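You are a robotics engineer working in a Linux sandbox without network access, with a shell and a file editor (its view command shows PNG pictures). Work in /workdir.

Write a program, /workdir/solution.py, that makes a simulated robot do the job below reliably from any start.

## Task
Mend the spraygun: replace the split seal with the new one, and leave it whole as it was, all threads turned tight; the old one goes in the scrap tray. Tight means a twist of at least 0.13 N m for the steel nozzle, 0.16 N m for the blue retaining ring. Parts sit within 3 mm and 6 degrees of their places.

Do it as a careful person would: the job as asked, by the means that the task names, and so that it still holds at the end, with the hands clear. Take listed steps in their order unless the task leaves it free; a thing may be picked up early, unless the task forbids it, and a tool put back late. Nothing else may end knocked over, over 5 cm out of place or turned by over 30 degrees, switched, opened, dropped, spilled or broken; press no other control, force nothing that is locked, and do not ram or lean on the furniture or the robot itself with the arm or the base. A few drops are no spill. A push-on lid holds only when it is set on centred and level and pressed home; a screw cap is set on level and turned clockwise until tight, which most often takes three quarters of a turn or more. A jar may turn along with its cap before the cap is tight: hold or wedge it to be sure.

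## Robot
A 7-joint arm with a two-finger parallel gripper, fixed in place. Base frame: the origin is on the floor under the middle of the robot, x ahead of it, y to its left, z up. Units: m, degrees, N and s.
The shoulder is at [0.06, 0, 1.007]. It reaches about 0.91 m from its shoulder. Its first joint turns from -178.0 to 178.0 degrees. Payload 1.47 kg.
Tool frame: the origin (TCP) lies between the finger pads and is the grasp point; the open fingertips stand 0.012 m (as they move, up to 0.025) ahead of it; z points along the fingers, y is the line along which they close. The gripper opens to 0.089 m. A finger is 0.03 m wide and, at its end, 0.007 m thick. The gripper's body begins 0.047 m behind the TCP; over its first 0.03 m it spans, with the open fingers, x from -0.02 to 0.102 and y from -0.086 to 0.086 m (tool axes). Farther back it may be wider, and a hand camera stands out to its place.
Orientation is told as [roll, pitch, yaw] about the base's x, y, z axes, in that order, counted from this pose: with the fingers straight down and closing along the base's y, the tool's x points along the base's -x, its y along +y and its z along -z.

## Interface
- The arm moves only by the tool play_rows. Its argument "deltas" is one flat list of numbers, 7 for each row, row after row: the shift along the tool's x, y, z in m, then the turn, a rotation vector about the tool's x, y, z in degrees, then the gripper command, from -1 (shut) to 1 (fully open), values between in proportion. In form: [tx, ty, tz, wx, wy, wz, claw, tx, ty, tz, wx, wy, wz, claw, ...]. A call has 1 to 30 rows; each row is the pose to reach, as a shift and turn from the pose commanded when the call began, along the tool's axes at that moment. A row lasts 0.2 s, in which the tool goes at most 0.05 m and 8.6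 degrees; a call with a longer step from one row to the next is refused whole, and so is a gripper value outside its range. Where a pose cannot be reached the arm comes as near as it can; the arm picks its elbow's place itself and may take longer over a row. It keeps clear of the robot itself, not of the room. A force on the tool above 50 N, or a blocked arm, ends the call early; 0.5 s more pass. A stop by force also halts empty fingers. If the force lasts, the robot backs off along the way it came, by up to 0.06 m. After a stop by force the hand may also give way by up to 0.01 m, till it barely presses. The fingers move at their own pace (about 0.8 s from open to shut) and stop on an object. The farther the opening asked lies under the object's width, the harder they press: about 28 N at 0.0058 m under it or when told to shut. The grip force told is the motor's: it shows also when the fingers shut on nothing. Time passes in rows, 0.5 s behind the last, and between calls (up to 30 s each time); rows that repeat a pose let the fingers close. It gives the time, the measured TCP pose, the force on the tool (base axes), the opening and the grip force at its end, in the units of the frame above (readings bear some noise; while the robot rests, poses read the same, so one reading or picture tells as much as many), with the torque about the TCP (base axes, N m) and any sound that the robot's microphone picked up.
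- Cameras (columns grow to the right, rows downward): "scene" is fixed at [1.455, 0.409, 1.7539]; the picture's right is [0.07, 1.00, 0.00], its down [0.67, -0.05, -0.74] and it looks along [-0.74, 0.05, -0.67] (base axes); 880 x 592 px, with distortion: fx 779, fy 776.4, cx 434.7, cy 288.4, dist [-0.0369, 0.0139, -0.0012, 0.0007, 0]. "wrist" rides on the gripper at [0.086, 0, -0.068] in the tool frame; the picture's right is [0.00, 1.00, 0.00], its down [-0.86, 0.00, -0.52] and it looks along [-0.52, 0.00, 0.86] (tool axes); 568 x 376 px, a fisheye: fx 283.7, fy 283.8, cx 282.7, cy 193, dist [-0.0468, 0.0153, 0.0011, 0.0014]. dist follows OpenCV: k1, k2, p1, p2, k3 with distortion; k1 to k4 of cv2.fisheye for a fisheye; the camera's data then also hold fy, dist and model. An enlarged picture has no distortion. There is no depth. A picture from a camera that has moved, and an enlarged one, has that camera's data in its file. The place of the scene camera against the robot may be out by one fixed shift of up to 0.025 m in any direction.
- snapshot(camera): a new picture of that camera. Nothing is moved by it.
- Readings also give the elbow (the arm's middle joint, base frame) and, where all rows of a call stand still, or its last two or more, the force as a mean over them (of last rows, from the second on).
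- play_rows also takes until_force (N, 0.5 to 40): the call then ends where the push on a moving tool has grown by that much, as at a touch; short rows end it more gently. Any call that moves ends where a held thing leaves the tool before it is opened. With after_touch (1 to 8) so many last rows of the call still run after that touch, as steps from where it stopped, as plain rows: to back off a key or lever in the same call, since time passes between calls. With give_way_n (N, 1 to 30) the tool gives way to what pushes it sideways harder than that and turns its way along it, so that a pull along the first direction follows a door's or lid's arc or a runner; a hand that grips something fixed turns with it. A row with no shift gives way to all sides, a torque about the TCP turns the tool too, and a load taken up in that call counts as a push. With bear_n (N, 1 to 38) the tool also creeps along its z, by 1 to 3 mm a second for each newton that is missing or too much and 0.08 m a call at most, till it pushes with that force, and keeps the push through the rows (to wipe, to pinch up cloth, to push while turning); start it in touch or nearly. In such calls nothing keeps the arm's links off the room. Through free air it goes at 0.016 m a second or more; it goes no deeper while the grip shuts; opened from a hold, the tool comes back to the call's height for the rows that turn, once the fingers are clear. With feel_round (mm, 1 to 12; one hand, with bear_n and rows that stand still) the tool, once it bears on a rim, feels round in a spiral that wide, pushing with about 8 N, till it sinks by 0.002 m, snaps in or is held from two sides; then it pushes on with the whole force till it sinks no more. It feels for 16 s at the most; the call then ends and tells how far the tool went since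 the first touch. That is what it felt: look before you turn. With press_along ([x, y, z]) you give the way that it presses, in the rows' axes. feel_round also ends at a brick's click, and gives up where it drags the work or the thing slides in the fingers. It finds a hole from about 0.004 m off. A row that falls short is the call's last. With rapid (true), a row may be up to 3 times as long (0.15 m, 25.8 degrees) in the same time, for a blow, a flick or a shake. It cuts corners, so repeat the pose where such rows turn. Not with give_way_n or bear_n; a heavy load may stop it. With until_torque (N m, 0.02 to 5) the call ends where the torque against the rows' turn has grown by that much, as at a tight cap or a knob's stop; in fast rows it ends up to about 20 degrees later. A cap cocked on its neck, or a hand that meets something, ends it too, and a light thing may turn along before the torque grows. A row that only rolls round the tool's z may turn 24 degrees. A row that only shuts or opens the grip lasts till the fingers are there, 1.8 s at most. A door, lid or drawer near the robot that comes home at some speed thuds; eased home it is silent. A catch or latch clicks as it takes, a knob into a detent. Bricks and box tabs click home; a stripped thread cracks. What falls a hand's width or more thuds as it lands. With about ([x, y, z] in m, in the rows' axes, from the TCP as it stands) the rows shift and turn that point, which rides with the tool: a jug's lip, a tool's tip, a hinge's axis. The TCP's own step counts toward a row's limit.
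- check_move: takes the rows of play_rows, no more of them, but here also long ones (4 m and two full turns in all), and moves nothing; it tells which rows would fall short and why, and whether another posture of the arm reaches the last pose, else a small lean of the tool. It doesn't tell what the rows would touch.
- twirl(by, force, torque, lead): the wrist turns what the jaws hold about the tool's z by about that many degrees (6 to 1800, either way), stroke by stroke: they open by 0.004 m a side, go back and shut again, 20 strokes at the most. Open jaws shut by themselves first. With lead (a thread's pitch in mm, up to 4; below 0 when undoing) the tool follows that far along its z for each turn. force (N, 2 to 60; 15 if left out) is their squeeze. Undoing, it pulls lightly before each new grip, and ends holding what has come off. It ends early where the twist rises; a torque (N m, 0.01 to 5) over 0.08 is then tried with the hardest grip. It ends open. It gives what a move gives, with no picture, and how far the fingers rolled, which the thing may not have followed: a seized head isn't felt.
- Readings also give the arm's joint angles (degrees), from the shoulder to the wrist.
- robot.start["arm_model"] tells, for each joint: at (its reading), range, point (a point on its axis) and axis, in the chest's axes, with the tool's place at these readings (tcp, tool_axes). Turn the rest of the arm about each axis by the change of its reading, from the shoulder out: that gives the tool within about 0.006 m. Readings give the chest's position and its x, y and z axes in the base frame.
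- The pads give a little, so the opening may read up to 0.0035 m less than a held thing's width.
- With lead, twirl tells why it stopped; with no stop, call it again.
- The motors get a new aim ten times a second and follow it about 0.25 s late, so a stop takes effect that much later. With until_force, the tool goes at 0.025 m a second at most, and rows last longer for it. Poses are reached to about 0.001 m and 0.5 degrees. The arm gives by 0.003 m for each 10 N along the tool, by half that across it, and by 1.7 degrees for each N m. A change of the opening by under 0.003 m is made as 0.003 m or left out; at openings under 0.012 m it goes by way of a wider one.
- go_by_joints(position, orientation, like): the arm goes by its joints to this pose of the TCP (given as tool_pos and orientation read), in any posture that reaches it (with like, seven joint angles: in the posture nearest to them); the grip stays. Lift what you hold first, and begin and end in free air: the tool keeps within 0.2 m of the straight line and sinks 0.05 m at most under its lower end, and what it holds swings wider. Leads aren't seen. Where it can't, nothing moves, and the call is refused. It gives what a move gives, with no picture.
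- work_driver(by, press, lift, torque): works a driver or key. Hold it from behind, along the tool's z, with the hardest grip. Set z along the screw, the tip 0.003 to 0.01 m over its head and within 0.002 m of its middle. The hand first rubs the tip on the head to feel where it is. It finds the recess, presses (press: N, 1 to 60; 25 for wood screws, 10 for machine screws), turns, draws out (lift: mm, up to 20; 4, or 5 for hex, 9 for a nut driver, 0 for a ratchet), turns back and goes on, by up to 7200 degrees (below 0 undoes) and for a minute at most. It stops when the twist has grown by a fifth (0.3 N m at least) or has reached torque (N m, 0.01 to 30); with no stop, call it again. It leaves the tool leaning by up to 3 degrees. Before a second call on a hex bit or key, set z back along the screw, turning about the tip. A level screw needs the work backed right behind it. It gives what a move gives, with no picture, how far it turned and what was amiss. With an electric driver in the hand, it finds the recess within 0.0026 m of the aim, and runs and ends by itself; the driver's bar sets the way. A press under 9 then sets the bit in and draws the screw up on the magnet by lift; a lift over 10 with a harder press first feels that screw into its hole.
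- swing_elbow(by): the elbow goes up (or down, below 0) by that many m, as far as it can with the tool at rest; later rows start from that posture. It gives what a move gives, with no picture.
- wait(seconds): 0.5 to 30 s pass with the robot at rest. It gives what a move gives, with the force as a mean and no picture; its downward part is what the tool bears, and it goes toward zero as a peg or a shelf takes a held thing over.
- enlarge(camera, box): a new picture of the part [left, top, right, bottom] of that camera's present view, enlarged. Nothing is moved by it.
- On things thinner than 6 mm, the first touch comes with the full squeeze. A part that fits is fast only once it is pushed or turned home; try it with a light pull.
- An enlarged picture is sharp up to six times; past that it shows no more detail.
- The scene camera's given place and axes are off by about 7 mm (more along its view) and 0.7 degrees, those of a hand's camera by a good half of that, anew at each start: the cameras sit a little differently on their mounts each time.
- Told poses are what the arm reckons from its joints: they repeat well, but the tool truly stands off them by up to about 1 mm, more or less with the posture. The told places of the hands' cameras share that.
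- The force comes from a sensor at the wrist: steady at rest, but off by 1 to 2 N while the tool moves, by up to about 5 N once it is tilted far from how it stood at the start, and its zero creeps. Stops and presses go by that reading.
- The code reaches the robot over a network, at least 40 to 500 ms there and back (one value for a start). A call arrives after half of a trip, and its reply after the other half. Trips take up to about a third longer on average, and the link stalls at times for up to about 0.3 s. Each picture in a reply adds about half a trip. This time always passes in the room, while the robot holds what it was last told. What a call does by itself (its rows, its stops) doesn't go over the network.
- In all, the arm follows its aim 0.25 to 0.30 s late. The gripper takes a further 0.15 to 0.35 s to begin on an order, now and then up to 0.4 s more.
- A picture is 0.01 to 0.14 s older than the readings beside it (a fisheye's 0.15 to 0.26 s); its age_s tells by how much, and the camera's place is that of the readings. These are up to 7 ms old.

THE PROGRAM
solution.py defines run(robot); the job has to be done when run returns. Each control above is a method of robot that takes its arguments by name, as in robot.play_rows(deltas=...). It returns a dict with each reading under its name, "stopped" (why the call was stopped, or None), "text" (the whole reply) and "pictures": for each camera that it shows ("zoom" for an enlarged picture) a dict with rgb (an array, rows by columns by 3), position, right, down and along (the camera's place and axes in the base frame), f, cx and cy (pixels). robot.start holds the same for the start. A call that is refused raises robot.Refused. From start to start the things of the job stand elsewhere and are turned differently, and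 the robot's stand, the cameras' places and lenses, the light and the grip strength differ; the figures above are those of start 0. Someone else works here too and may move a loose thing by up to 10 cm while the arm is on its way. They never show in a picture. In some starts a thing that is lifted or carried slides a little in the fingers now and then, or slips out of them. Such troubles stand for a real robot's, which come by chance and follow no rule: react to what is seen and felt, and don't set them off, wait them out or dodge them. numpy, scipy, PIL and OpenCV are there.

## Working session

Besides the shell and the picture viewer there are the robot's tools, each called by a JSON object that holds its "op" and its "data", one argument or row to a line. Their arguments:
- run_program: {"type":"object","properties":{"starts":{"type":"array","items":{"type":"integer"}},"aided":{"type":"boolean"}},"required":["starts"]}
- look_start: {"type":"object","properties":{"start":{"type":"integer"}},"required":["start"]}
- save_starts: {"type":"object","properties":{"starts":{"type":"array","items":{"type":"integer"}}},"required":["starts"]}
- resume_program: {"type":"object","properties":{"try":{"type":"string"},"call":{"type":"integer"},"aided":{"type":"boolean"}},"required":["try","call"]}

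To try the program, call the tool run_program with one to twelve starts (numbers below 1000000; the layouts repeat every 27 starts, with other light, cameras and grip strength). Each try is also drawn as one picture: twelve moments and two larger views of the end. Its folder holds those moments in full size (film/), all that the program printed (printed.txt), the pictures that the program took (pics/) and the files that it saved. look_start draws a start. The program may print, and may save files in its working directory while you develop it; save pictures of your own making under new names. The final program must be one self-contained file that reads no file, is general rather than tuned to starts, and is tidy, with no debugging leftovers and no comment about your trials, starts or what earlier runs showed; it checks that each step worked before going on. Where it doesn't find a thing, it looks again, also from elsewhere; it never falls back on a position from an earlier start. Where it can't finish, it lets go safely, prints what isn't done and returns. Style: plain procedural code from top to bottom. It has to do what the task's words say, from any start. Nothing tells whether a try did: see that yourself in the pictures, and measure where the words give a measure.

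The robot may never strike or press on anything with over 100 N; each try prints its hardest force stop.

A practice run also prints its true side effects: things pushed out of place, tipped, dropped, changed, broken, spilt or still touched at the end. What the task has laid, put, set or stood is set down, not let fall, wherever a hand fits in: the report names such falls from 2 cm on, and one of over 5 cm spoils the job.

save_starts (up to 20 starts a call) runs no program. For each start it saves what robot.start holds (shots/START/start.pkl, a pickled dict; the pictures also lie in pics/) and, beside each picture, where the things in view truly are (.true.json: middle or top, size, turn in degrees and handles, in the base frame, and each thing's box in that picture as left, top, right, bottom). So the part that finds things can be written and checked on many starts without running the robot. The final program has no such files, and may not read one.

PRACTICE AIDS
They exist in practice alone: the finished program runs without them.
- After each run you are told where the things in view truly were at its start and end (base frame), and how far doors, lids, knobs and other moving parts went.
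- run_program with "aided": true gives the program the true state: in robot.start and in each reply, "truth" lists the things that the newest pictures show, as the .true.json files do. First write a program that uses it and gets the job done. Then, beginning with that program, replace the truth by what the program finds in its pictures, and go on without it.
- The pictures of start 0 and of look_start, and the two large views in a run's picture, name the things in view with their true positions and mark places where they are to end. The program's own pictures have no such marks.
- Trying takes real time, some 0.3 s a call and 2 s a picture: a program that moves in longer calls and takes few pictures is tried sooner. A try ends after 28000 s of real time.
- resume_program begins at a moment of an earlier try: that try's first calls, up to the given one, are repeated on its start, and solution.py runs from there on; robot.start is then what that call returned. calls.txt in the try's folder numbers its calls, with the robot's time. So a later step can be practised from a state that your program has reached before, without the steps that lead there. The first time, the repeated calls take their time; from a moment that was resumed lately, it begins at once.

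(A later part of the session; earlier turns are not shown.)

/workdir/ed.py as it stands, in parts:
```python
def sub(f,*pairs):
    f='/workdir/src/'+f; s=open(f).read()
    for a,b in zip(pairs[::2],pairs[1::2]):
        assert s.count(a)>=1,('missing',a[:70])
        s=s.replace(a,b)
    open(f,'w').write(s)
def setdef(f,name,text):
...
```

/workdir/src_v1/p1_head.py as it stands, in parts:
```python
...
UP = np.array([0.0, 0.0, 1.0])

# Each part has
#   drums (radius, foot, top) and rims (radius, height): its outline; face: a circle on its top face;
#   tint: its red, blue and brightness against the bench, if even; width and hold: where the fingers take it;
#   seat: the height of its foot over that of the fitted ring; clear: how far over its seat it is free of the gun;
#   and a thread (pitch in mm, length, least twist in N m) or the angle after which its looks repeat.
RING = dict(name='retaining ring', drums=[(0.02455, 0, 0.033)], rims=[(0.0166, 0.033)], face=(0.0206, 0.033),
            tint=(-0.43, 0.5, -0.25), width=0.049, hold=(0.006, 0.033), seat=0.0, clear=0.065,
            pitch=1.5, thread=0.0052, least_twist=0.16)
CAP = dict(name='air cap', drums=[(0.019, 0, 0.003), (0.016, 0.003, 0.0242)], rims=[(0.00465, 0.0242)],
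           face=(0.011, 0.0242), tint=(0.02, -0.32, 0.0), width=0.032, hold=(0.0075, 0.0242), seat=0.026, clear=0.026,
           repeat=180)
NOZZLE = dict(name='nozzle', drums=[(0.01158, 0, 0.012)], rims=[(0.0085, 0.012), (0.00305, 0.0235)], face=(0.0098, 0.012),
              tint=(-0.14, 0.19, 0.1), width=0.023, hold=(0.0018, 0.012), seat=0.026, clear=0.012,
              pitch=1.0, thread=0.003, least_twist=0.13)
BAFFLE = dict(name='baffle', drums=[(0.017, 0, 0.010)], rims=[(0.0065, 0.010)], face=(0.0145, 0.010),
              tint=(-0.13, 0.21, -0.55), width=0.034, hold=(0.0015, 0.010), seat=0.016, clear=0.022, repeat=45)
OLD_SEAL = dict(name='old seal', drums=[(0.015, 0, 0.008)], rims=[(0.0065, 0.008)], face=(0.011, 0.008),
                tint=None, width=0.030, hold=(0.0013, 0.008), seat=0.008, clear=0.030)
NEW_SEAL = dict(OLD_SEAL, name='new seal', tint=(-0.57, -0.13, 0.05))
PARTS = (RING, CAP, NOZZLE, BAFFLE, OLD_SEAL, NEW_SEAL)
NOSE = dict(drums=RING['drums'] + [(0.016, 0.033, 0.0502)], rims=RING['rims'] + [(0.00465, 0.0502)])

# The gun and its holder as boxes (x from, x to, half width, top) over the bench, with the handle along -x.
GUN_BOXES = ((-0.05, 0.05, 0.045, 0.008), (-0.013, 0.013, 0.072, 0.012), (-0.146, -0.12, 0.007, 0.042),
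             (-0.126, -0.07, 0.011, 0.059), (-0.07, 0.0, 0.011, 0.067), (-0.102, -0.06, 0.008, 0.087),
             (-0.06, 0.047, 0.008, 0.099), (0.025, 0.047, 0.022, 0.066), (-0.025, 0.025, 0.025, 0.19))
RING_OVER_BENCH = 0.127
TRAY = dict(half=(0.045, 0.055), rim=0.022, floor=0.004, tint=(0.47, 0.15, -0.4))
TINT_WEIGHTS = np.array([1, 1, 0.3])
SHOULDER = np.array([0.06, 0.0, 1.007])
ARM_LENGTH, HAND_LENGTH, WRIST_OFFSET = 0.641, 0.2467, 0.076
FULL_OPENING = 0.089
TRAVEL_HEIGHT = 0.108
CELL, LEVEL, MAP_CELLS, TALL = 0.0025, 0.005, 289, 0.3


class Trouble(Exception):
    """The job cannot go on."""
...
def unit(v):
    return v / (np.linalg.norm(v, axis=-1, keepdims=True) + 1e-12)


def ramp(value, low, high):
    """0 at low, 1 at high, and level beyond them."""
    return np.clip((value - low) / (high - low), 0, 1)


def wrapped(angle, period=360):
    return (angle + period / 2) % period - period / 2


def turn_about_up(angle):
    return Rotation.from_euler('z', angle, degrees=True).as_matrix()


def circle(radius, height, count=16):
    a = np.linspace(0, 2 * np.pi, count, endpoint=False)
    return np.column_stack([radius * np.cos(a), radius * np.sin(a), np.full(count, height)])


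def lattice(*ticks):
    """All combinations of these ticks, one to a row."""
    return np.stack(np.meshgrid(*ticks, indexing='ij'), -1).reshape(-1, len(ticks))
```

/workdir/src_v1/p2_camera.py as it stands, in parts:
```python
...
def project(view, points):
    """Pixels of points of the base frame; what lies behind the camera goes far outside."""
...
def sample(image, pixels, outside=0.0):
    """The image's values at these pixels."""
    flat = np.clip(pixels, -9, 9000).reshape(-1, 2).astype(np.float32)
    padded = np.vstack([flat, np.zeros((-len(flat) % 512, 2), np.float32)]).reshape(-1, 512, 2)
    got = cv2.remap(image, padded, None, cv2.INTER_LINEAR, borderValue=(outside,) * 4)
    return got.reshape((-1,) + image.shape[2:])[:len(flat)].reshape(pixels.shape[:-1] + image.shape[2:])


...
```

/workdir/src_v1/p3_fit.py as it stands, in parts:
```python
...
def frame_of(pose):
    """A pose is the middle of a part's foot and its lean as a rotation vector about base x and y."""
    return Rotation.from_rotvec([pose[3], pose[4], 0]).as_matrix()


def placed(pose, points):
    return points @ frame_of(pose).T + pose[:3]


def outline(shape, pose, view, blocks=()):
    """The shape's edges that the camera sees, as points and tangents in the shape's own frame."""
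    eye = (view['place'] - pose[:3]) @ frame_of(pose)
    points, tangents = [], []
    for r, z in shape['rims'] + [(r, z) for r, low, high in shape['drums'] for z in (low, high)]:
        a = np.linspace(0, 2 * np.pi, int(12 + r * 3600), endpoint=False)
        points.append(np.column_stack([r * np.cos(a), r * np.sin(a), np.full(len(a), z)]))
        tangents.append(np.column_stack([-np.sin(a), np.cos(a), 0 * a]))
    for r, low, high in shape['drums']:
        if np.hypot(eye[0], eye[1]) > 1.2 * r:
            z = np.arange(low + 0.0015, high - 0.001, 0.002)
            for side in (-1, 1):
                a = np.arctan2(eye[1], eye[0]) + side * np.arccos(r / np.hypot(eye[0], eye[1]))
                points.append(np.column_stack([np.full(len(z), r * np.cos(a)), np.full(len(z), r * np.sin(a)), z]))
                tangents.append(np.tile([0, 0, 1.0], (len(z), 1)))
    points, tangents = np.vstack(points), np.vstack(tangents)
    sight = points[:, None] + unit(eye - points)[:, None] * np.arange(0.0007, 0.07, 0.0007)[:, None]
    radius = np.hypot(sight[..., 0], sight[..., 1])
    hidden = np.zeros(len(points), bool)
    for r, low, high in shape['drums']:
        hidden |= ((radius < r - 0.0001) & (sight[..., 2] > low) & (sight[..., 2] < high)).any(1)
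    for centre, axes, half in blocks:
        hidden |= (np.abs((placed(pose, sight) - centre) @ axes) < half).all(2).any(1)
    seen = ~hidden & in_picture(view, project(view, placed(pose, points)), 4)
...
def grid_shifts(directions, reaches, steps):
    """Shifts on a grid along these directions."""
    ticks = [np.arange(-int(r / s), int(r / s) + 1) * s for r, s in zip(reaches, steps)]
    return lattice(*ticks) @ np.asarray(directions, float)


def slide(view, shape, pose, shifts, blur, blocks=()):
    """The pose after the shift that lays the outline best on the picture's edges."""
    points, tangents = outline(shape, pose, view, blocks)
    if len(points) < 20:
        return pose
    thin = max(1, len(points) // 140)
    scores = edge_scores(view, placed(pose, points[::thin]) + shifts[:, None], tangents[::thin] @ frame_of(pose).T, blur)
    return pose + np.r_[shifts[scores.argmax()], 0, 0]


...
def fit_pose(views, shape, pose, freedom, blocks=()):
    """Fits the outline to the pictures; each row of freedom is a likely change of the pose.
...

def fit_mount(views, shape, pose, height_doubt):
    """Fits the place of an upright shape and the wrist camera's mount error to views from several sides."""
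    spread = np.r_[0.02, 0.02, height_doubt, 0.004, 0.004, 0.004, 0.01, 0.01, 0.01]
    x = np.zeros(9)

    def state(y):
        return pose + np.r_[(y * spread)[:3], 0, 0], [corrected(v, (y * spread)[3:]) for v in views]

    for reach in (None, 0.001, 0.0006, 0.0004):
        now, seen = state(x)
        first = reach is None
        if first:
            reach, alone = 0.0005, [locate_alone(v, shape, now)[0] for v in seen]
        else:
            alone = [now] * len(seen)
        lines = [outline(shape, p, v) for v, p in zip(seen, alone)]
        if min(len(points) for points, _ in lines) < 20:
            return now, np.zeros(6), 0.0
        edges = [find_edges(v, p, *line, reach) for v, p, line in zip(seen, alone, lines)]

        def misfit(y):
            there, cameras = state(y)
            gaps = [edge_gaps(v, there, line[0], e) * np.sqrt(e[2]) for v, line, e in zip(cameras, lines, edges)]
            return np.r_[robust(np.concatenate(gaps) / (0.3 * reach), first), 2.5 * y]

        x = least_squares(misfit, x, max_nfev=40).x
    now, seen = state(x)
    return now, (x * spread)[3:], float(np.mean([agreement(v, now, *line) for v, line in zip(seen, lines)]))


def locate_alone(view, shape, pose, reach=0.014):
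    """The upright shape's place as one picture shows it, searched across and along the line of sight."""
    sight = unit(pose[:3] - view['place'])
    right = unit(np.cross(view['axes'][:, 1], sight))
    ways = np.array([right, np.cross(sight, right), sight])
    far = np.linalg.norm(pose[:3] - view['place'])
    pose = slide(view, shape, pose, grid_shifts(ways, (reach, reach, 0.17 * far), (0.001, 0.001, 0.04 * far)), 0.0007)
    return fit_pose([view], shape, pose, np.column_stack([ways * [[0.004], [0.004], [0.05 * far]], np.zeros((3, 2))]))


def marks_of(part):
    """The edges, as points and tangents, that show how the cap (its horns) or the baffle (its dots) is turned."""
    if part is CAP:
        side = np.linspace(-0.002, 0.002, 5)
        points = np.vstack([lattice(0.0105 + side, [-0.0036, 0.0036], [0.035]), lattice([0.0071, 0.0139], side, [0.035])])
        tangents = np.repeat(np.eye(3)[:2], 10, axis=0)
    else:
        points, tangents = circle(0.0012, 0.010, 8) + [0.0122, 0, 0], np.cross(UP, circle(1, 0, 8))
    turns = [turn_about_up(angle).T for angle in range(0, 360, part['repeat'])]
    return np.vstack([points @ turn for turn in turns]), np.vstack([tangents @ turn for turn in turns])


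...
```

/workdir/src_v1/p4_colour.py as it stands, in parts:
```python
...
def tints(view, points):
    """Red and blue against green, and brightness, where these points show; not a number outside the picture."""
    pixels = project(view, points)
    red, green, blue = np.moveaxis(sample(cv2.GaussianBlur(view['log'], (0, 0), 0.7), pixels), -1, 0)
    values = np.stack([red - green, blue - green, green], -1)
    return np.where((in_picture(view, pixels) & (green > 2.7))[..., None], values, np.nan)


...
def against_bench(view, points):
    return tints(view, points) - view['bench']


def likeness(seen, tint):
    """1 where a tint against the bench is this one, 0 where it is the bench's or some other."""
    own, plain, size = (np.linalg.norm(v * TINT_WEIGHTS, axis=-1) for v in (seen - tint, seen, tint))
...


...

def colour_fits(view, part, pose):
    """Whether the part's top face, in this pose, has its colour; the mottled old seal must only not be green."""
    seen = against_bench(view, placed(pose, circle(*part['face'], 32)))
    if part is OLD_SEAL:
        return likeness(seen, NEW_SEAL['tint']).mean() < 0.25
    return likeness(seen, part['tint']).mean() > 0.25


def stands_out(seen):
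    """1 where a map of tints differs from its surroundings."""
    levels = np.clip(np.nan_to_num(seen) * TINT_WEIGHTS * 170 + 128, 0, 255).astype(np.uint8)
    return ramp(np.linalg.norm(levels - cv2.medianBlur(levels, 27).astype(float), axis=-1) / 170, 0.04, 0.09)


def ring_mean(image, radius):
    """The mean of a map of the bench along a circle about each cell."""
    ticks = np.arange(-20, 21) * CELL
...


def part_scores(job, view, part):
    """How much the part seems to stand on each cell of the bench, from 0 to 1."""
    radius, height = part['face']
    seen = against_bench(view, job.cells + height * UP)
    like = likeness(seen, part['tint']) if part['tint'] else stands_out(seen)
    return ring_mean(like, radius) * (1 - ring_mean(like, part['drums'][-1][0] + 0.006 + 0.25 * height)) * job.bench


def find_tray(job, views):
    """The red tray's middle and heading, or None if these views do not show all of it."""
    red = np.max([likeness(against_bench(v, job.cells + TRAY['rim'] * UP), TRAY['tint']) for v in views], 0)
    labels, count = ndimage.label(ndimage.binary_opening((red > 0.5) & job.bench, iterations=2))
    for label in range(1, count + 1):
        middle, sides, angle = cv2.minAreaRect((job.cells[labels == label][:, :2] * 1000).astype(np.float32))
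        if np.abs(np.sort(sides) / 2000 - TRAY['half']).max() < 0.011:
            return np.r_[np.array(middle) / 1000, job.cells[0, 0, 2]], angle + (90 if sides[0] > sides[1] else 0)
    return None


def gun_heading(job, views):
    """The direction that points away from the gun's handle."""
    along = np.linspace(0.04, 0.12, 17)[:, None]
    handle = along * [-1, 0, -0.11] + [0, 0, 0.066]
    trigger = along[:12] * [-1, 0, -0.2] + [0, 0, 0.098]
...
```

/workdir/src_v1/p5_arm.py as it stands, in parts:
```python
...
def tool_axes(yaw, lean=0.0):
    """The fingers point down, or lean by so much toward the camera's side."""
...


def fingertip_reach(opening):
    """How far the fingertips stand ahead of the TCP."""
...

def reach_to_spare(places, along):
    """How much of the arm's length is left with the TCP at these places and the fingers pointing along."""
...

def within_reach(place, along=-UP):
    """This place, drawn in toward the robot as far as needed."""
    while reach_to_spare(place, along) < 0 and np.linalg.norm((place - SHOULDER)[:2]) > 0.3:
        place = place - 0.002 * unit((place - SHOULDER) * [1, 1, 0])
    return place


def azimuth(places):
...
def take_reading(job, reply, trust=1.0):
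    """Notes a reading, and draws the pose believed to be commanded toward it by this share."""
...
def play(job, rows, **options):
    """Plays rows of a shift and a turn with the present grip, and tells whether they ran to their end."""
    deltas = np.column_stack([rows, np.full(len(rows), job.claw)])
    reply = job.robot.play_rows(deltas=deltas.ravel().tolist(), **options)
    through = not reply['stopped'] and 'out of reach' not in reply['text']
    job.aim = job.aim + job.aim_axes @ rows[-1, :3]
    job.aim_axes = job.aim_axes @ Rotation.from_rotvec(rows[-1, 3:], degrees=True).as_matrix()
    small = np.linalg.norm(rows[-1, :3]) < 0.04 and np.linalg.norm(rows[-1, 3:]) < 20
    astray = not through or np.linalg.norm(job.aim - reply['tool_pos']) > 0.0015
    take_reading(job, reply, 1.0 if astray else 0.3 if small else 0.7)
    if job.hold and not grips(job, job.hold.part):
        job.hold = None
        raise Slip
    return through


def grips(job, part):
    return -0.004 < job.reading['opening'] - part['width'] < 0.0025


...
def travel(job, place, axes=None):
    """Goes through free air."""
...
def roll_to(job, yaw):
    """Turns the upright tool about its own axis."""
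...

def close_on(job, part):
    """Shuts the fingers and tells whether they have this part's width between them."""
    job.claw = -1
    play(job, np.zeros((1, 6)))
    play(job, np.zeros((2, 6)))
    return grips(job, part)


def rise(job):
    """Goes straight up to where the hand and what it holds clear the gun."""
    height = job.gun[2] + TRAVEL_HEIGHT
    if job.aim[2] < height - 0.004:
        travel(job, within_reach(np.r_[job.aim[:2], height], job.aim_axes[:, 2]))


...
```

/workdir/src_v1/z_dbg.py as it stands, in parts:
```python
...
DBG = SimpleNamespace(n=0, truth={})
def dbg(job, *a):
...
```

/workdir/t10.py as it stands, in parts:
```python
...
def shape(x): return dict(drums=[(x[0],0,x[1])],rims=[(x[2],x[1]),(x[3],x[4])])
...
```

```bash
cd /workdir && python3 - <<'E'
from ed import *
s=open('src/p1_head.py').read()
a=s.index('# Each part has'); b=s.index('# The gun and its holder')
s=s[:a]+'''# Each part has
#   its height; drums (radius, foot, top) and rims (radius, height): its outline; face: a circle on its top face;
#   tint: its red, blue and brightness against the bench, if even; width and hold: where the fingers take it;
#   seat: the height of its foot over that of the fitted ring; clear: how far over its seat it is free of the gun;
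#   tilts: how its axis may stand when it has fallen over;
#   and a thread (pitch in mm, length, least twist in N m) or the angle after which its looks repeat.
RING = dict(name='retaining ring', height=0.033, drums=[(0.02455, 0, 0.033)], rims=[(0.0166, 0.033), (0.0205, 0)],
            face=(0.0206, 0.033), tint=(-0.43, 0.5, -0.25), width=0.049, hold=(0.006, 0.033),
            seat=0.0, clear=0.065, tilts=(90, 180), pitch=1.5, thread=0.0052, least_twist=0.16)
CAP = dict(name='air cap', height=0.036, drums=[(0.019, 0, 0.003), (0.016, 0.003, 0.0242)],
           rims=[(0.00465, 0.0242), (0.0125, 0)], face=(0.011, 0.0242), tint=(0.02, -0.32, 0.0), width=0.032,
           hold=(0.0075, 0.0242), seat=0.026, clear=0.026, tilts=(98, 180), repeat=180)
NOZZLE = dict(name='nozzle', height=0.0235, drums=[(0.01158, 0, 0.012)],
              rims=[(0.0085, 0.012), (0.00305, 0.0235), (0.0065, 0)], face=(0.0098, 0.012), tint=(-0.14, 0.19, 0.1),
              width=0.023, hold=(0.0018, 0.012), seat=0.026, clear=0.012, tilts=(90,),
              pitch=1.0, thread=0.003, least_twist=0.13)
BAFFLE = dict(name='baffle', height=0.010, drums=[(0.017, 0, 0.010)], rims=[(0.0065, 0.010), (0.0065, 0)],
              face=(0.0145, 0.010), tint=(-0.13, 0.21, -0.55), width=0.034, hold=(0.0015, 0.010),
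              seat=0.016, clear=0.022, tilts=(90,), repeat=45)
OLD_SEAL = dict(name='old seal', height=0.008, drums=[(0.015, 0, 0.008)], rims=[(0.0065, 0.008), (0.0065, 0)],
                face=(0.011, 0.008), tint=None, width=0.030, hold=(0.0013, 0.008), seat=0.008, clear=0.030, tilts=(90,))
NEW_SEAL = dict(OLD_SEAL, name='new seal', tint=(-0.57, -0.13, 0.05))
PARTS = (RING, CAP, NOZZLE, BAFFLE, OLD_SEAL, NEW_SEAL)
CAP_IN_RING = dict(CAP, drums=[(0.016, 0.008, 0.0242)], hold=(0.0145, 0.0242))
NOSE = dict(drums=RING['drums'] + [(0.016, 0.033, 0.0502)], rims=[(0.0166, 0.033), (0.00465, 0.0502)])

'''+s[b:]
s=s.replace('''ARM_LENGTH, HAND_LENGTH, WRIST_OFFSET = 0.641, 0.2467, 0.076
FULL_OPENING = 0.089
TRAVEL_HEIGHT = 0.108
CELL, LEVEL, MAP_CELLS, TALL = 0.0025, 0.005, 289, 0.3
''','''UPPER_ARM, FOREARM, ARM_LENGTH, HAND_LENGTH, WRIST_OFFSET = 0.2977, 0.351, 0.641, 0.2467, 0.076
FULL_OPENING = 0.089
LEAN_RANGE = (-28, 45)

# The map of the bench: its steps and size, and the least and the most that a nameless thing on it is taken to rise.
CELL, LEVEL, MAP_CELLS, LOW, TALL = 0.0025, 0.005, 289, 0.025, 0.28
''')
open('src/p1_head.py','w').write(s)

sub('p3_fit.py','''def placed(pose, points):
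    return points @ frame_of(pose).T + pose[:3]
''','''def placed(pose, points):
    return points @ frame_of(pose).T + pose[:3]


def upright(foot):
    return np.r_[foot, 0, 0]


def axis_of(pose):
    return frame_of(pose)[:, 2]


def middle_of(part, pose):
    return pose[:3] + axis_of(pose) * part['height'] / 2


def tilted(part, middle, tilt, heading):
    """The pose of a part with its middle here and its axis tilted by so much toward this heading."""
    pose = np.r_[middle, np.radians(tilt) * turn_about_up(heading)[:2, 1]]
    return pose - np.r_[axis_of(pose) * part['height'] / 2, 0, 0]


def depth_under(part, axis):
    """How far the part's lowest point lies under its middle when its axis points so."""
    corners = [(r, z) for r, low, high in part['drums'] for z in (low, high)] + [(0, part['height'])]
    return max(r * np.hypot(axis[0], axis[1]) + (part['height'] / 2 - z) * axis[2] for r, z in corners)
''',
'''    """The pose after the shift that lays the outline best on the picture's edges."""
    points, tangents = outline(shape, pose, view, blocks)
    if len(points) < 20:
        return pose
''','''    """The pose after the shift that lays the outline best on the picture's edges, and its score."""
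    points, tangents = outline(shape, pose, view, blocks)
    if len(points) < 20:
        return pose, 0.0
''',
"    return pose + np.r_[shifts[scores.argmax()], 0, 0]\n","    return pose + np.r_[shifts[scores.argmax()], 0, 0], scores.max()\n",
'''def fit_mount(''','''def best_fit(view, shape, guesses, shifts, blur, freedom, blocks=()):
    """Slides the outline from each guessed pose, fits the likeliest few, and gives the best pose and its quality."""
    slid = sorted((slide(view, shape, guess, shifts, blur, blocks) for guess in guesses), key=lambda found: -found[1])
    return max((fit_pose([view], shape, pose, freedom, blocks) for pose, _ in slid[:5]), key=lambda found: found[1])


def fit_mount(''',
'''    pose = slide(view, shape, pose, grid_shifts(ways, (reach, reach, 0.17 * far), (0.001, 0.001, 0.04 * far)), 0.0007)
    return fit_pose([view], shape, pose, np.column_stack([ways * [[0.004], [0.004], [0.05 * far]], np.zeros((3, 2))]))
''','''    shifts = grid_shifts(ways, (reach, reach, 0.17 * far), (0.001, 0.001, 0.04 * far))
    freedom = np.column_stack([ways * [[0.004], [0.004], [0.05 * far]], np.zeros((3, 2))])
    return best_fit(view, shape, [pose], shifts, 0.0007, freedom)


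def fit_fallen(view, part, ground):
    """The part's pose near this point of the ground, be it standing, leaning, lying or on top of something."""
    attitudes = [(0, 0)] + [(16, heading) for heading in range(0, 360, 45)]
    attitudes += [(tilt, heading) for tilt in part['tilts'] for heading in range(0, 360 if tilt < 180 else 1, 10)]
    middle = ground + part['face'][1] / 2 * UP
    upward = (view['place'] - middle) / (view['place'] - middle)[2]
    heights = [depth_under(part, axis_of(tilted(part, middle, *attitude))) for attitude in attitudes]
    guesses = [tilted(part, middle + upward * (ground[2] + height - middle[2]), *attitude)
               for attitude, height in zip(attitudes, heights)]
    shifts = grid_shifts(np.eye(3)[:2], (0.013, 0.013), (0.0016, 0.0016))
    shifts = np.vstack([shifts + upward * height for height in (0, 0.009, 0.022)])
    return best_fit(view, part, guesses, shifts, 0.0009, np.diag([0.003, 0.003, 0.002, 0.08, 0.08]))
''',
"    if part is CAP:\n","    if part['name'] == CAP['name']:\n")
setdef('p7_survey.py','upright','')

setdef('p4_colour.py','colour_fits','''
def colour_fits(view, part, pose):
    """Whether the part shows its colour in this pose, glare aside; the mottled old seal must only not be green."""
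    if abs(axis_of(pose)[2]) > 0.7:
        points = placed(pose, circle(*part['face'], 32))
    else:
        radius, low, high = part['drums'][-1]
        points = placed(pose, np.vstack([circle(radius, z, 24) for z in np.linspace(low + 0.002, high - 0.002, 3)]))
        points = points[np.argsort(np.linalg.norm(points - view['place'], axis=1))[:24]]
    seen = against_bench(view, points)
    if part is OLD_SEAL:
        return likeness(seen, NEW_SEAL['tint']).mean() < 0.25
    glare = sample(view['rgb'], project(view, points)).max(-1) > 248
    return np.maximum(likeness(seen, part['tint']), 0.4 * glare).mean() > 0.25
''')
setdef('p4_colour.py','part_scores','''
def part_scores(job, view, part):
    """How much the part seems to stand on each cell of the bench, from 0 to 1."""
    radius, height = part['face']
    seen = against_bench(view, job.cells + height * UP)
    like = likeness(seen, part['tint']) if part['tint'] else stands_out(seen)
    return ring_mean(like, radius) * (1 - ring_mean(like, part['drums'][-1][0] + 0.006 + 0.25 * height)) * job.bench


def fallen_scores(job, view, part):
    """How much the part seems to lie on each cell: by what is new since the first picture from here, or by colour."""
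    points, radius = job.cells + part['face'][1] / 2 * UP, part['drums'][0][0]
    first = min(job.first_views, key=lambda other: np.linalg.norm(other['place'] - view['place']))
    if np.linalg.norm(first['place'] - view['place']) < 0.004:
        then, now = (np.nan_to_num(tints(v, points)) for v in (first, view))
        like = ramp(np.min([np.linalg.norm((now - np.roll(then, shift, (0, 1))) * TINT_WEIGHTS, axis=-1)
                            for shift in lattice([-1, 0, 1], [-1, 0, 1])], 0), 0.05, 0.12)
    else:
        seen = against_bench(view, points)
        like = likeness(seen, part['tint']) if part['tint'] else stands_out(seen)
    like = like.astype(np.float32)
    return cv2.GaussianBlur(like, (0, 0), 0.6 * radius / CELL) * (1 - ring_mean(like, radius + 0.018)) * job.bench
''')

sub('p5_arm.py','''def within_reach(''','''def forearm(places, along):
    """The wrist's place and the direction from it to the raised elbow, with the TCP at these places."""
    flange = places - HAND_LENGTH * along
    inward = unit(SHOULDER - flange - ((SHOULDER - flange) @ along)[..., None] * along)
    wrist = flange + WRIST_OFFSET * inward
    span, toward = np.linalg.norm(SHOULDER - wrist, axis=-1, keepdims=True), unit(SHOULDER - wrist)
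    angle = np.arccos(np.clip((span ** 2 + FOREARM ** 2 - UPPER_ARM ** 2) / (2 * span * FOREARM), -1, 1)) + 0.22
    return wrist, toward * np.cos(angle) + unit(UP - toward[..., 2:] * toward) * np.sin(angle)


def within_reach(''',
'''    if job.hold and not grips(job, job.hold.part):
''','''    if job.hold and ('left the tool' in (reply['stopped'] or '') or not grips(job, job.hold)):
''',
'''def grips(job, part):
    return -0.004 < job.reading['opening'] - part['width'] < 0.0025
''','''def grips(job, hold):
    return hold.widths[0] - 0.004 < job.reading['opening'] < hold.widths[1] + 0.0025
''')
setdef('p5_arm.py','close_on','''
def close_on(job, hold):
    """Shuts the fingers and tells whether they have the width of this hold between them."""
    job.claw = -1
    play(job, np.zeros((1, 6)))
    play(job, np.zeros((2, 6)))
    return grips(job, hold)


def travel_height(job, hold):
    """The TCP's height at which a part so held clears the gun, even if it slides to the fingertips."""
    return job.gun[2] + (0.123 if hold and hold.part is RING else 0.108)
''')
sub('p5_arm.py',"    height = job.gun[2] + TRAVEL_HEIGHT\n","    height = travel_height(job, job.hold)\n")
setdef('p5_arm.py','go_over','''
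def raise_elbow(job):
    """Brings the elbow back up if it has swung out to one side, where the forearm would hang low."""
    flange, elbow = job.at - HAND_LENGTH * job.axes[:, 2] - SHOULDER, job.reading['elbow'] - SHOULDER
    if abs(np.cross(unit(flange * [1, 1, 0]), elbow)[2]) > 0.045:
        take_reading(job, job.robot.swing_elbow(by=0.2))


def go_over(job, place, yaw, lean=0.0):
    """Goes to the travelling height over this place; wide turns are made over the gun, where there is room."""
    rise(job)
    over_gun = np.r_[job.gun[:2], travel_height(job, job.hold)]
    if abs(yaw - job.yaw) > 20 or np.linalg.norm((place - job.aim)[:2]) > 0.06:
        if np.linalg.norm(over_gun - job.aim) > 0.005 or job.axes[2, 2] > -0.9995:
            travel(job, over_gun, tool_axes(job.yaw))
        roll_to(job, yaw)
        raise_elbow(job)
    travel(job, np.r_[place[:2], over_gun[2]], tool_axes(yaw, lean))
    raise_elbow(job)
''')
E
cat > src/p6_plan.py <<'E'
# ---------------------------------------------------------------- room for the hand

def signed_distance(taken):
    """Each cell's distance from the taken cells, below zero among them."""
    outside, inside = (cv2.distanceTransform(mask.astype(np.uint8), cv2.DIST_L2, 5) for mask in (~taken, taken))
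    return np.clip((outside - inside - 0.5) * CELL, -0.15, 0.15)


def cell_of(job, points):
    index = np.clip(np.rint((points - job.cells[0, 0])[..., :2] / CELL).astype(int), 0, MAP_CELLS - 1)
    return index[..., 0], index[..., 1]


def by_the_gun(job, points):
    """The points' x and y in the gun's own axes."""
    return np.moveaxis(((points - job.gun) @ turn_about_up(job.heading))[..., :2], -1, 0)


def beyond_tray(job, points):
    """How far the points lie outside the tray's rim; below zero within it."""
    if not job.tray:
        return np.ones(points.shape[:-1])
    return (np.abs((points - job.tray[0]) @ turn_about_up(job.tray[1]))[..., :2] - TRAY['half']).max(-1)


def ground_at(job, place):
    """The point of the bench, the tray's floor or the holder's plate under this place."""
    (x, y), (low, high, half, top) = by_the_gun(job, place), GUN_BOXES[0]
    height = TRAY['floor'] if beyond_tray(job, place) < 0 else top if low < x < high and abs(y) < half else 0
    return np.r_[place[:2], job.cells[0, 0, 2] + height]


def height_map(job, clutter_height, without=None):
    """How high things stand on the bench, if whatever is not known by name has this height."""
    heights, (x, y), gap = job.clutter * clutter_height, by_the_gun(job, job.cells), beyond_tray(job, job.cells)
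    for low, high, half, top in GUN_BOXES:
        heights = np.maximum(heights, top * ((x > low) & (x < high) & (np.abs(y) < half)))
    heights = np.maximum(heights, TRAY['rim'] * ((gap > -0.006) & (gap < 0.001)))
    for part in PARTS:
        if part is not without and part['name'] in job.places:
            under = np.linalg.norm((job.cells - job.places[part['name']])[..., :2], axis=-1) < part['drums'][0][0]
            heights = np.maximum(heights, under * (part['face'][1] + 0.012))
    return heights


def room_map(job, clutter_height=TALL, without=None):
    """For each level over the bench, the distance from whatever reaches up to it."""
    heights = height_map(job, clutter_height, without)
    levels = np.arange(0, TALL + 2.5 * LEVEL, LEVEL)
    return np.array([signed_distance(heights > max(level - 0.001, 0.001)) for level in levels])


def room_at(job, room, points):
    level = np.clip(((points[..., 2] - job.cells[0, 0, 2]) / LEVEL).astype(int), 0, len(room) - 1)
    return room[(level, *cell_of(job, points))]


def hand_points(opening):
    """Points, in the tool's frame, on the faces with which the hand would come down on something."""
    tip, across = fingertip_reach(opening), np.linspace(-1, 1, 5)
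    side = np.vstack([lattice(0.015 * across, opening / 2 + np.array([0, 0.007]), [tip]),
                      lattice(0.015 * across, opening / 2 + np.array([0.012, 0.017]), [tip - 0.007]),
                      lattice([-0.015, 0.015], opening / 2 + np.array([0, 0.02]), [tip - 0.02, tip - 0.035]),
                      lattice(0.02 * across, np.linspace(0.006, opening / 2 + 0.042, 6), [tip - 0.054]),
                      lattice(np.linspace(0.03, 0.104, 7), [0.01, 0.03], [-0.047]),
                      lattice(0.04 * across, np.linspace(0.007, 0.056, 5), [-0.077])])
    return np.vstack([side, side * [1, -1, 1]])


def room_for_hand(job, room, places, axes, points):
    """The least distance between other things and the hand, wrist or forearm, for each of these places of the TCP."""
    wrist, to_elbow = forearm(places, axes[:, 2])
    arm = np.stack([places - back * axes[:, 2] for back in (0.145, 0.195, HAND_LENGTH)]
                   + [wrist + far * to_elbow for far in (0, 0.06, 0.12, 0.18)], 1)
    radii = np.array([0.045, 0.05, 0.055, 0.055, 0.06, 0.07, 0.07])
    return np.minimum(room_at(job, room, places[:, None] + points @ axes.T).min(1),
                      (room_at(job, room, arm - radii[:, None] * UP) - radii).min(1))


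def workable(job, hold, places, yaw):
    """Whether the arm reaches these places, and the travelling height over them, with its wrist well bent."""
    along = tool_axes(yaw, hold.lean)[:, 2]
    above = places * [1, 1, 0] + travel_height(job, hold) * UP
    twist = wrapped(azimuth(places) - 180 - job.neutral) + job.neutral - yaw
    bent = np.minimum(forearm(places, along)[1] @ along, forearm(above, along)[1] @ along) > -0.96
    return (reach_to_spare(above, along) > 0) & (np.abs(twist) < 150 - 0.3 * abs(hold.lean)) & bent


# ---------------------------------------------------------------- holds

def hold_for(part, lean=0.0, offset=0.0, axis=UP, yaw=0.0):
    """A way to hold a part whose axis points so, or None if the pads would get too little of it.

    A hold has the tool's lean, the part's possible widths and, in the tool's frame, the part's axis and its foot:
    the point of the ground under its middle."""
    axes, middle = tool_axes(yaw, lean), depth_under(part, axis)
    widths, sideways = (part['width'], part['width']), abs(axis @ axes[:, 1])
    if axis[2] < 0.99:
        widths = (part['width'], 2 * part['drums'][0][0] + 0.002)
    if abs(axis[2]) > 0.7:
        low, top = np.array(part['hold']) + middle - part['height'] / 2
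    else:
        low, top = middle - 0.012, middle + 0.001
        if sideways > 0.98:
            widths, sideways = (part['drums'][-1][2], part['height'] + 0.002), 0
    height = max(low, 0.0013 + 0.015 * abs(np.sin(np.radians(lean))))
    if sideways > 0.3 or height - offset * np.tan(np.radians(lean)) > top - 0.0035:
        return None
    fingertips = -offset * tool_axes(yaw)[:, 0] + height * UP
    foot = np.array([0, 0, fingertip_reach(widths[0])]) - fingertips @ axes
    return SimpleNamespace(part=part, lean=lean, offset=offset, widths=widths, foot=foot, axis=axis @ axes,
                           sideways=sideways)


def tool_place(hold, foot, yaw):
    """Where the TCP is when the part so held has its foot here."""
    return foot - tool_axes(yaw, hold.lean) @ hold.foot


def with_lean(hold, lean):
    """The same hold with the tool leaning otherwise."""
    before, after = (UP @ axes * depth_under(hold.part, axes @ hold.axis) for axes in (tool_axes(0, hold.lean), tool_axes(0, lean)))
    return SimpleNamespace(**dict(vars(hold), lean=lean, foot=hold.foot + before - after))


def upright_lean(hold):
    """The tool's lean at which the held part would stand upright."""
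    return np.degrees(np.arctan2(hold.axis[0], -hold.axis[2]))


def righting(hold):
    """The hold leant so that the part settles upright, or on its side if it was upside down; None if it cannot be."""
    lean = np.clip(upright_lean(hold), *LEAN_RANGE)
    if abs(hold.axis[1]) < 0.7 and (abs(upright_lean(hold) - lean) < 27 or abs(lean - hold.lean) > 70):
        return with_lean(hold, lean)
    return None


def grasp_cost(hold, standing):
    """A standing part is best taken square, any other so that the wrist can then set it upright."""
    if standing:
        return 0.4 * abs(hold.offset) + 0.0004 * abs(hold.lean)
    return 0.2 * abs(hold.offset) + 0.00004 * abs(hold.lean) + 0.01 * hold.sideways + (0 if righting(hold) else 0.007)


def plan_grasp(job, part, failed):
    """The hold, yaw and opening that leave the hand most room at this part, and whether it may yet brush something."""
    foot, axis = job.places[part['name']], job.part_axes[part['name']]
    rooms = [room_map(job, height, part) for height in (0 if job.clutter[cell_of(job, foot)] else LOW, TALL)]
    leans, offsets = (0, -8, 8, -16, 16, -22, 28, *LEAN_RANGE), (0, -0.004, 0.004, -0.008, 0.008, -0.011, 0.011)
    options = []
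    for lean, offset, yaw in lattice(leans, offsets, job.neutral + np.arange(-150, 151, 7.5)):
        hold = hold_for(part, lean, offset, axis, yaw)
        if hold and workable(job, hold, tool_place(hold, foot, yaw)[None], yaw)[0]:
            cost = grasp_cost(hold, axis[2] > 0.99) + 1e-5 * abs(yaw - job.yaw)
            cost += 0.006 * sum(abs(wrapped(yaw - other, 180)) < 20 and abs(lean - leant) < 12 for other, leant in failed)
            for slack in (0.016, 0.009):
                opening = hold.widths[1] + slack
                sure, unsure = (room_for_hand(job, room, tool_place(hold, foot, yaw)[None], tool_axes(yaw, lean),
                                              hand_points(opening))[0] for room in rooms)
                merit = 2 * min(sure, 0.001) + min(sure, 0.005) + 0.25 * min(sure, 0.016) + 0.15 * min(unsure, 0.01)
                options.append((merit - cost + 0.3 * slack, hold, yaw, opening, unsure < 0.003))
    if not options:
        raise Trouble(f"the {part['name']} lies out of reach")
    dbg(job, 'grasp', *max(options, key=lambda option: option[0]))  # DBG
    return max(options, key=lambda option: option[0])[1:]


def parking_merits(job, hold, feet, yaws):
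    """How good each of these places is, with each of these yaws, for setting the held part down."""
    room, cells, points = room_map(job), cell_of(job, feet), hand_points(hold.widths[1] + 0.016)
    around = room[0][cells] - hold.part['drums'][0][0]
    spread = [np.linalg.norm(feet - place, axis=1) - 0.03 for place in job.places.values()] + [around + 0.02]
    inside = signed_distance(~job.bench)[cells]
    merit = (np.minimum(around, 0.015) + 0.5 * np.minimum(np.min(spread, 0), 0.06) + np.minimum(inside, 0.05)
             + 0.2 * np.minimum(inside, 0.1) + 0.1 * np.minimum(reach_to_spare(feet + 0.22 * UP, -UP), 0.06)
             - 0.08 * np.linalg.norm((feet - job.gun)[:, :2], axis=1))
    way = job.gun + (feet - job.gun)[:, None] * np.linspace(0, 1, 12)[:, None]
    merit += np.minimum(room_at(job, room, way * [1, 1, 0] + (job.gun[2] + 0.12) * UP).min(1) - 0.09, 0)
    usable = job.bare[cells] & (around > 0.005) & (inside > 0.035) & (beyond_tray(job, feet) > 0.02)
    merits = []
    for yaw in yaws:
        places, axes = tool_place(hold, feet, yaw), tool_axes(yaw, hold.lean)
        clear = room_for_hand(job, room, places, axes, points)
        toward_robot = np.abs(unit((feet - SHOULDER) * [1, 1, 0]) @ axes @ hold.axis)
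        merits.append(np.where(usable & workable(job, hold, places, yaw), merit + 2 * np.minimum(clear, 0.008)
                               + np.minimum(clear, 0.025) - 0.02 * toward_robot - 2e-5 * abs(yaw - job.yaw), -1))
    return np.array(merits)


def plan_parking(job, hold):
    """The best free place on the bench, the yaw for setting the held part down there, and their merit."""
    feet = job.cells[::4, ::4][job.bare[::4, ::4]]
    feet = feet[np.linalg.norm((feet - job.gun)[:, :2], axis=1) < 0.27]
    yaws = job.neutral + np.arange(-150, 151, 20.0)
    merits = parking_merits(job, hold, feet, yaws)
    yaw, spot = np.unravel_index(merits.argmax(), merits.shape)
    if merits.max() < -0.1:
        raise Trouble('there is no free place on the bench')
    dbg(job, 'parking', hold, feet[spot], yaws[yaw], merits.max())  # DBG
    return feet[spot], yaws[yaw], merits.max()


def plan_scrapping(job, hold):
    """The hold, leaning if the reach calls for it, and the yaw for setting the held part down in the tray."""
    room, points, options = room_map(job), hand_points(hold.widths[1] + 0.009), []
    for lean in (0, -10, 10):
        leaning = with_lean(hold, np.clip(upright_lean(hold), -10, 10) + lean)
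        for yaw in job.neutral + np.arange(-150, 151, 7.5):
            place = tool_place(leaning, job.tray[0] + TRAY['floor'] * UP, yaw)[None]
            if workable(job, leaning, place, yaw)[0]:
                clear = room_for_hand(job, room, place, tool_axes(yaw, leaning.lean), points)[0]
                options.append((min(clear, 0.01) - 0.0006 * abs(lean) - 1e-5 * abs(yaw - job.yaw), leaning, yaw))
    if not options:
        raise Trouble('the scrap tray is out of reach')
    dbg(job, 'scrapping', *max(options, key=lambda option: option[0]))  # DBG
    return max(options, key=lambda option: option[0])[1:]
E
```

```text
(no output)
```

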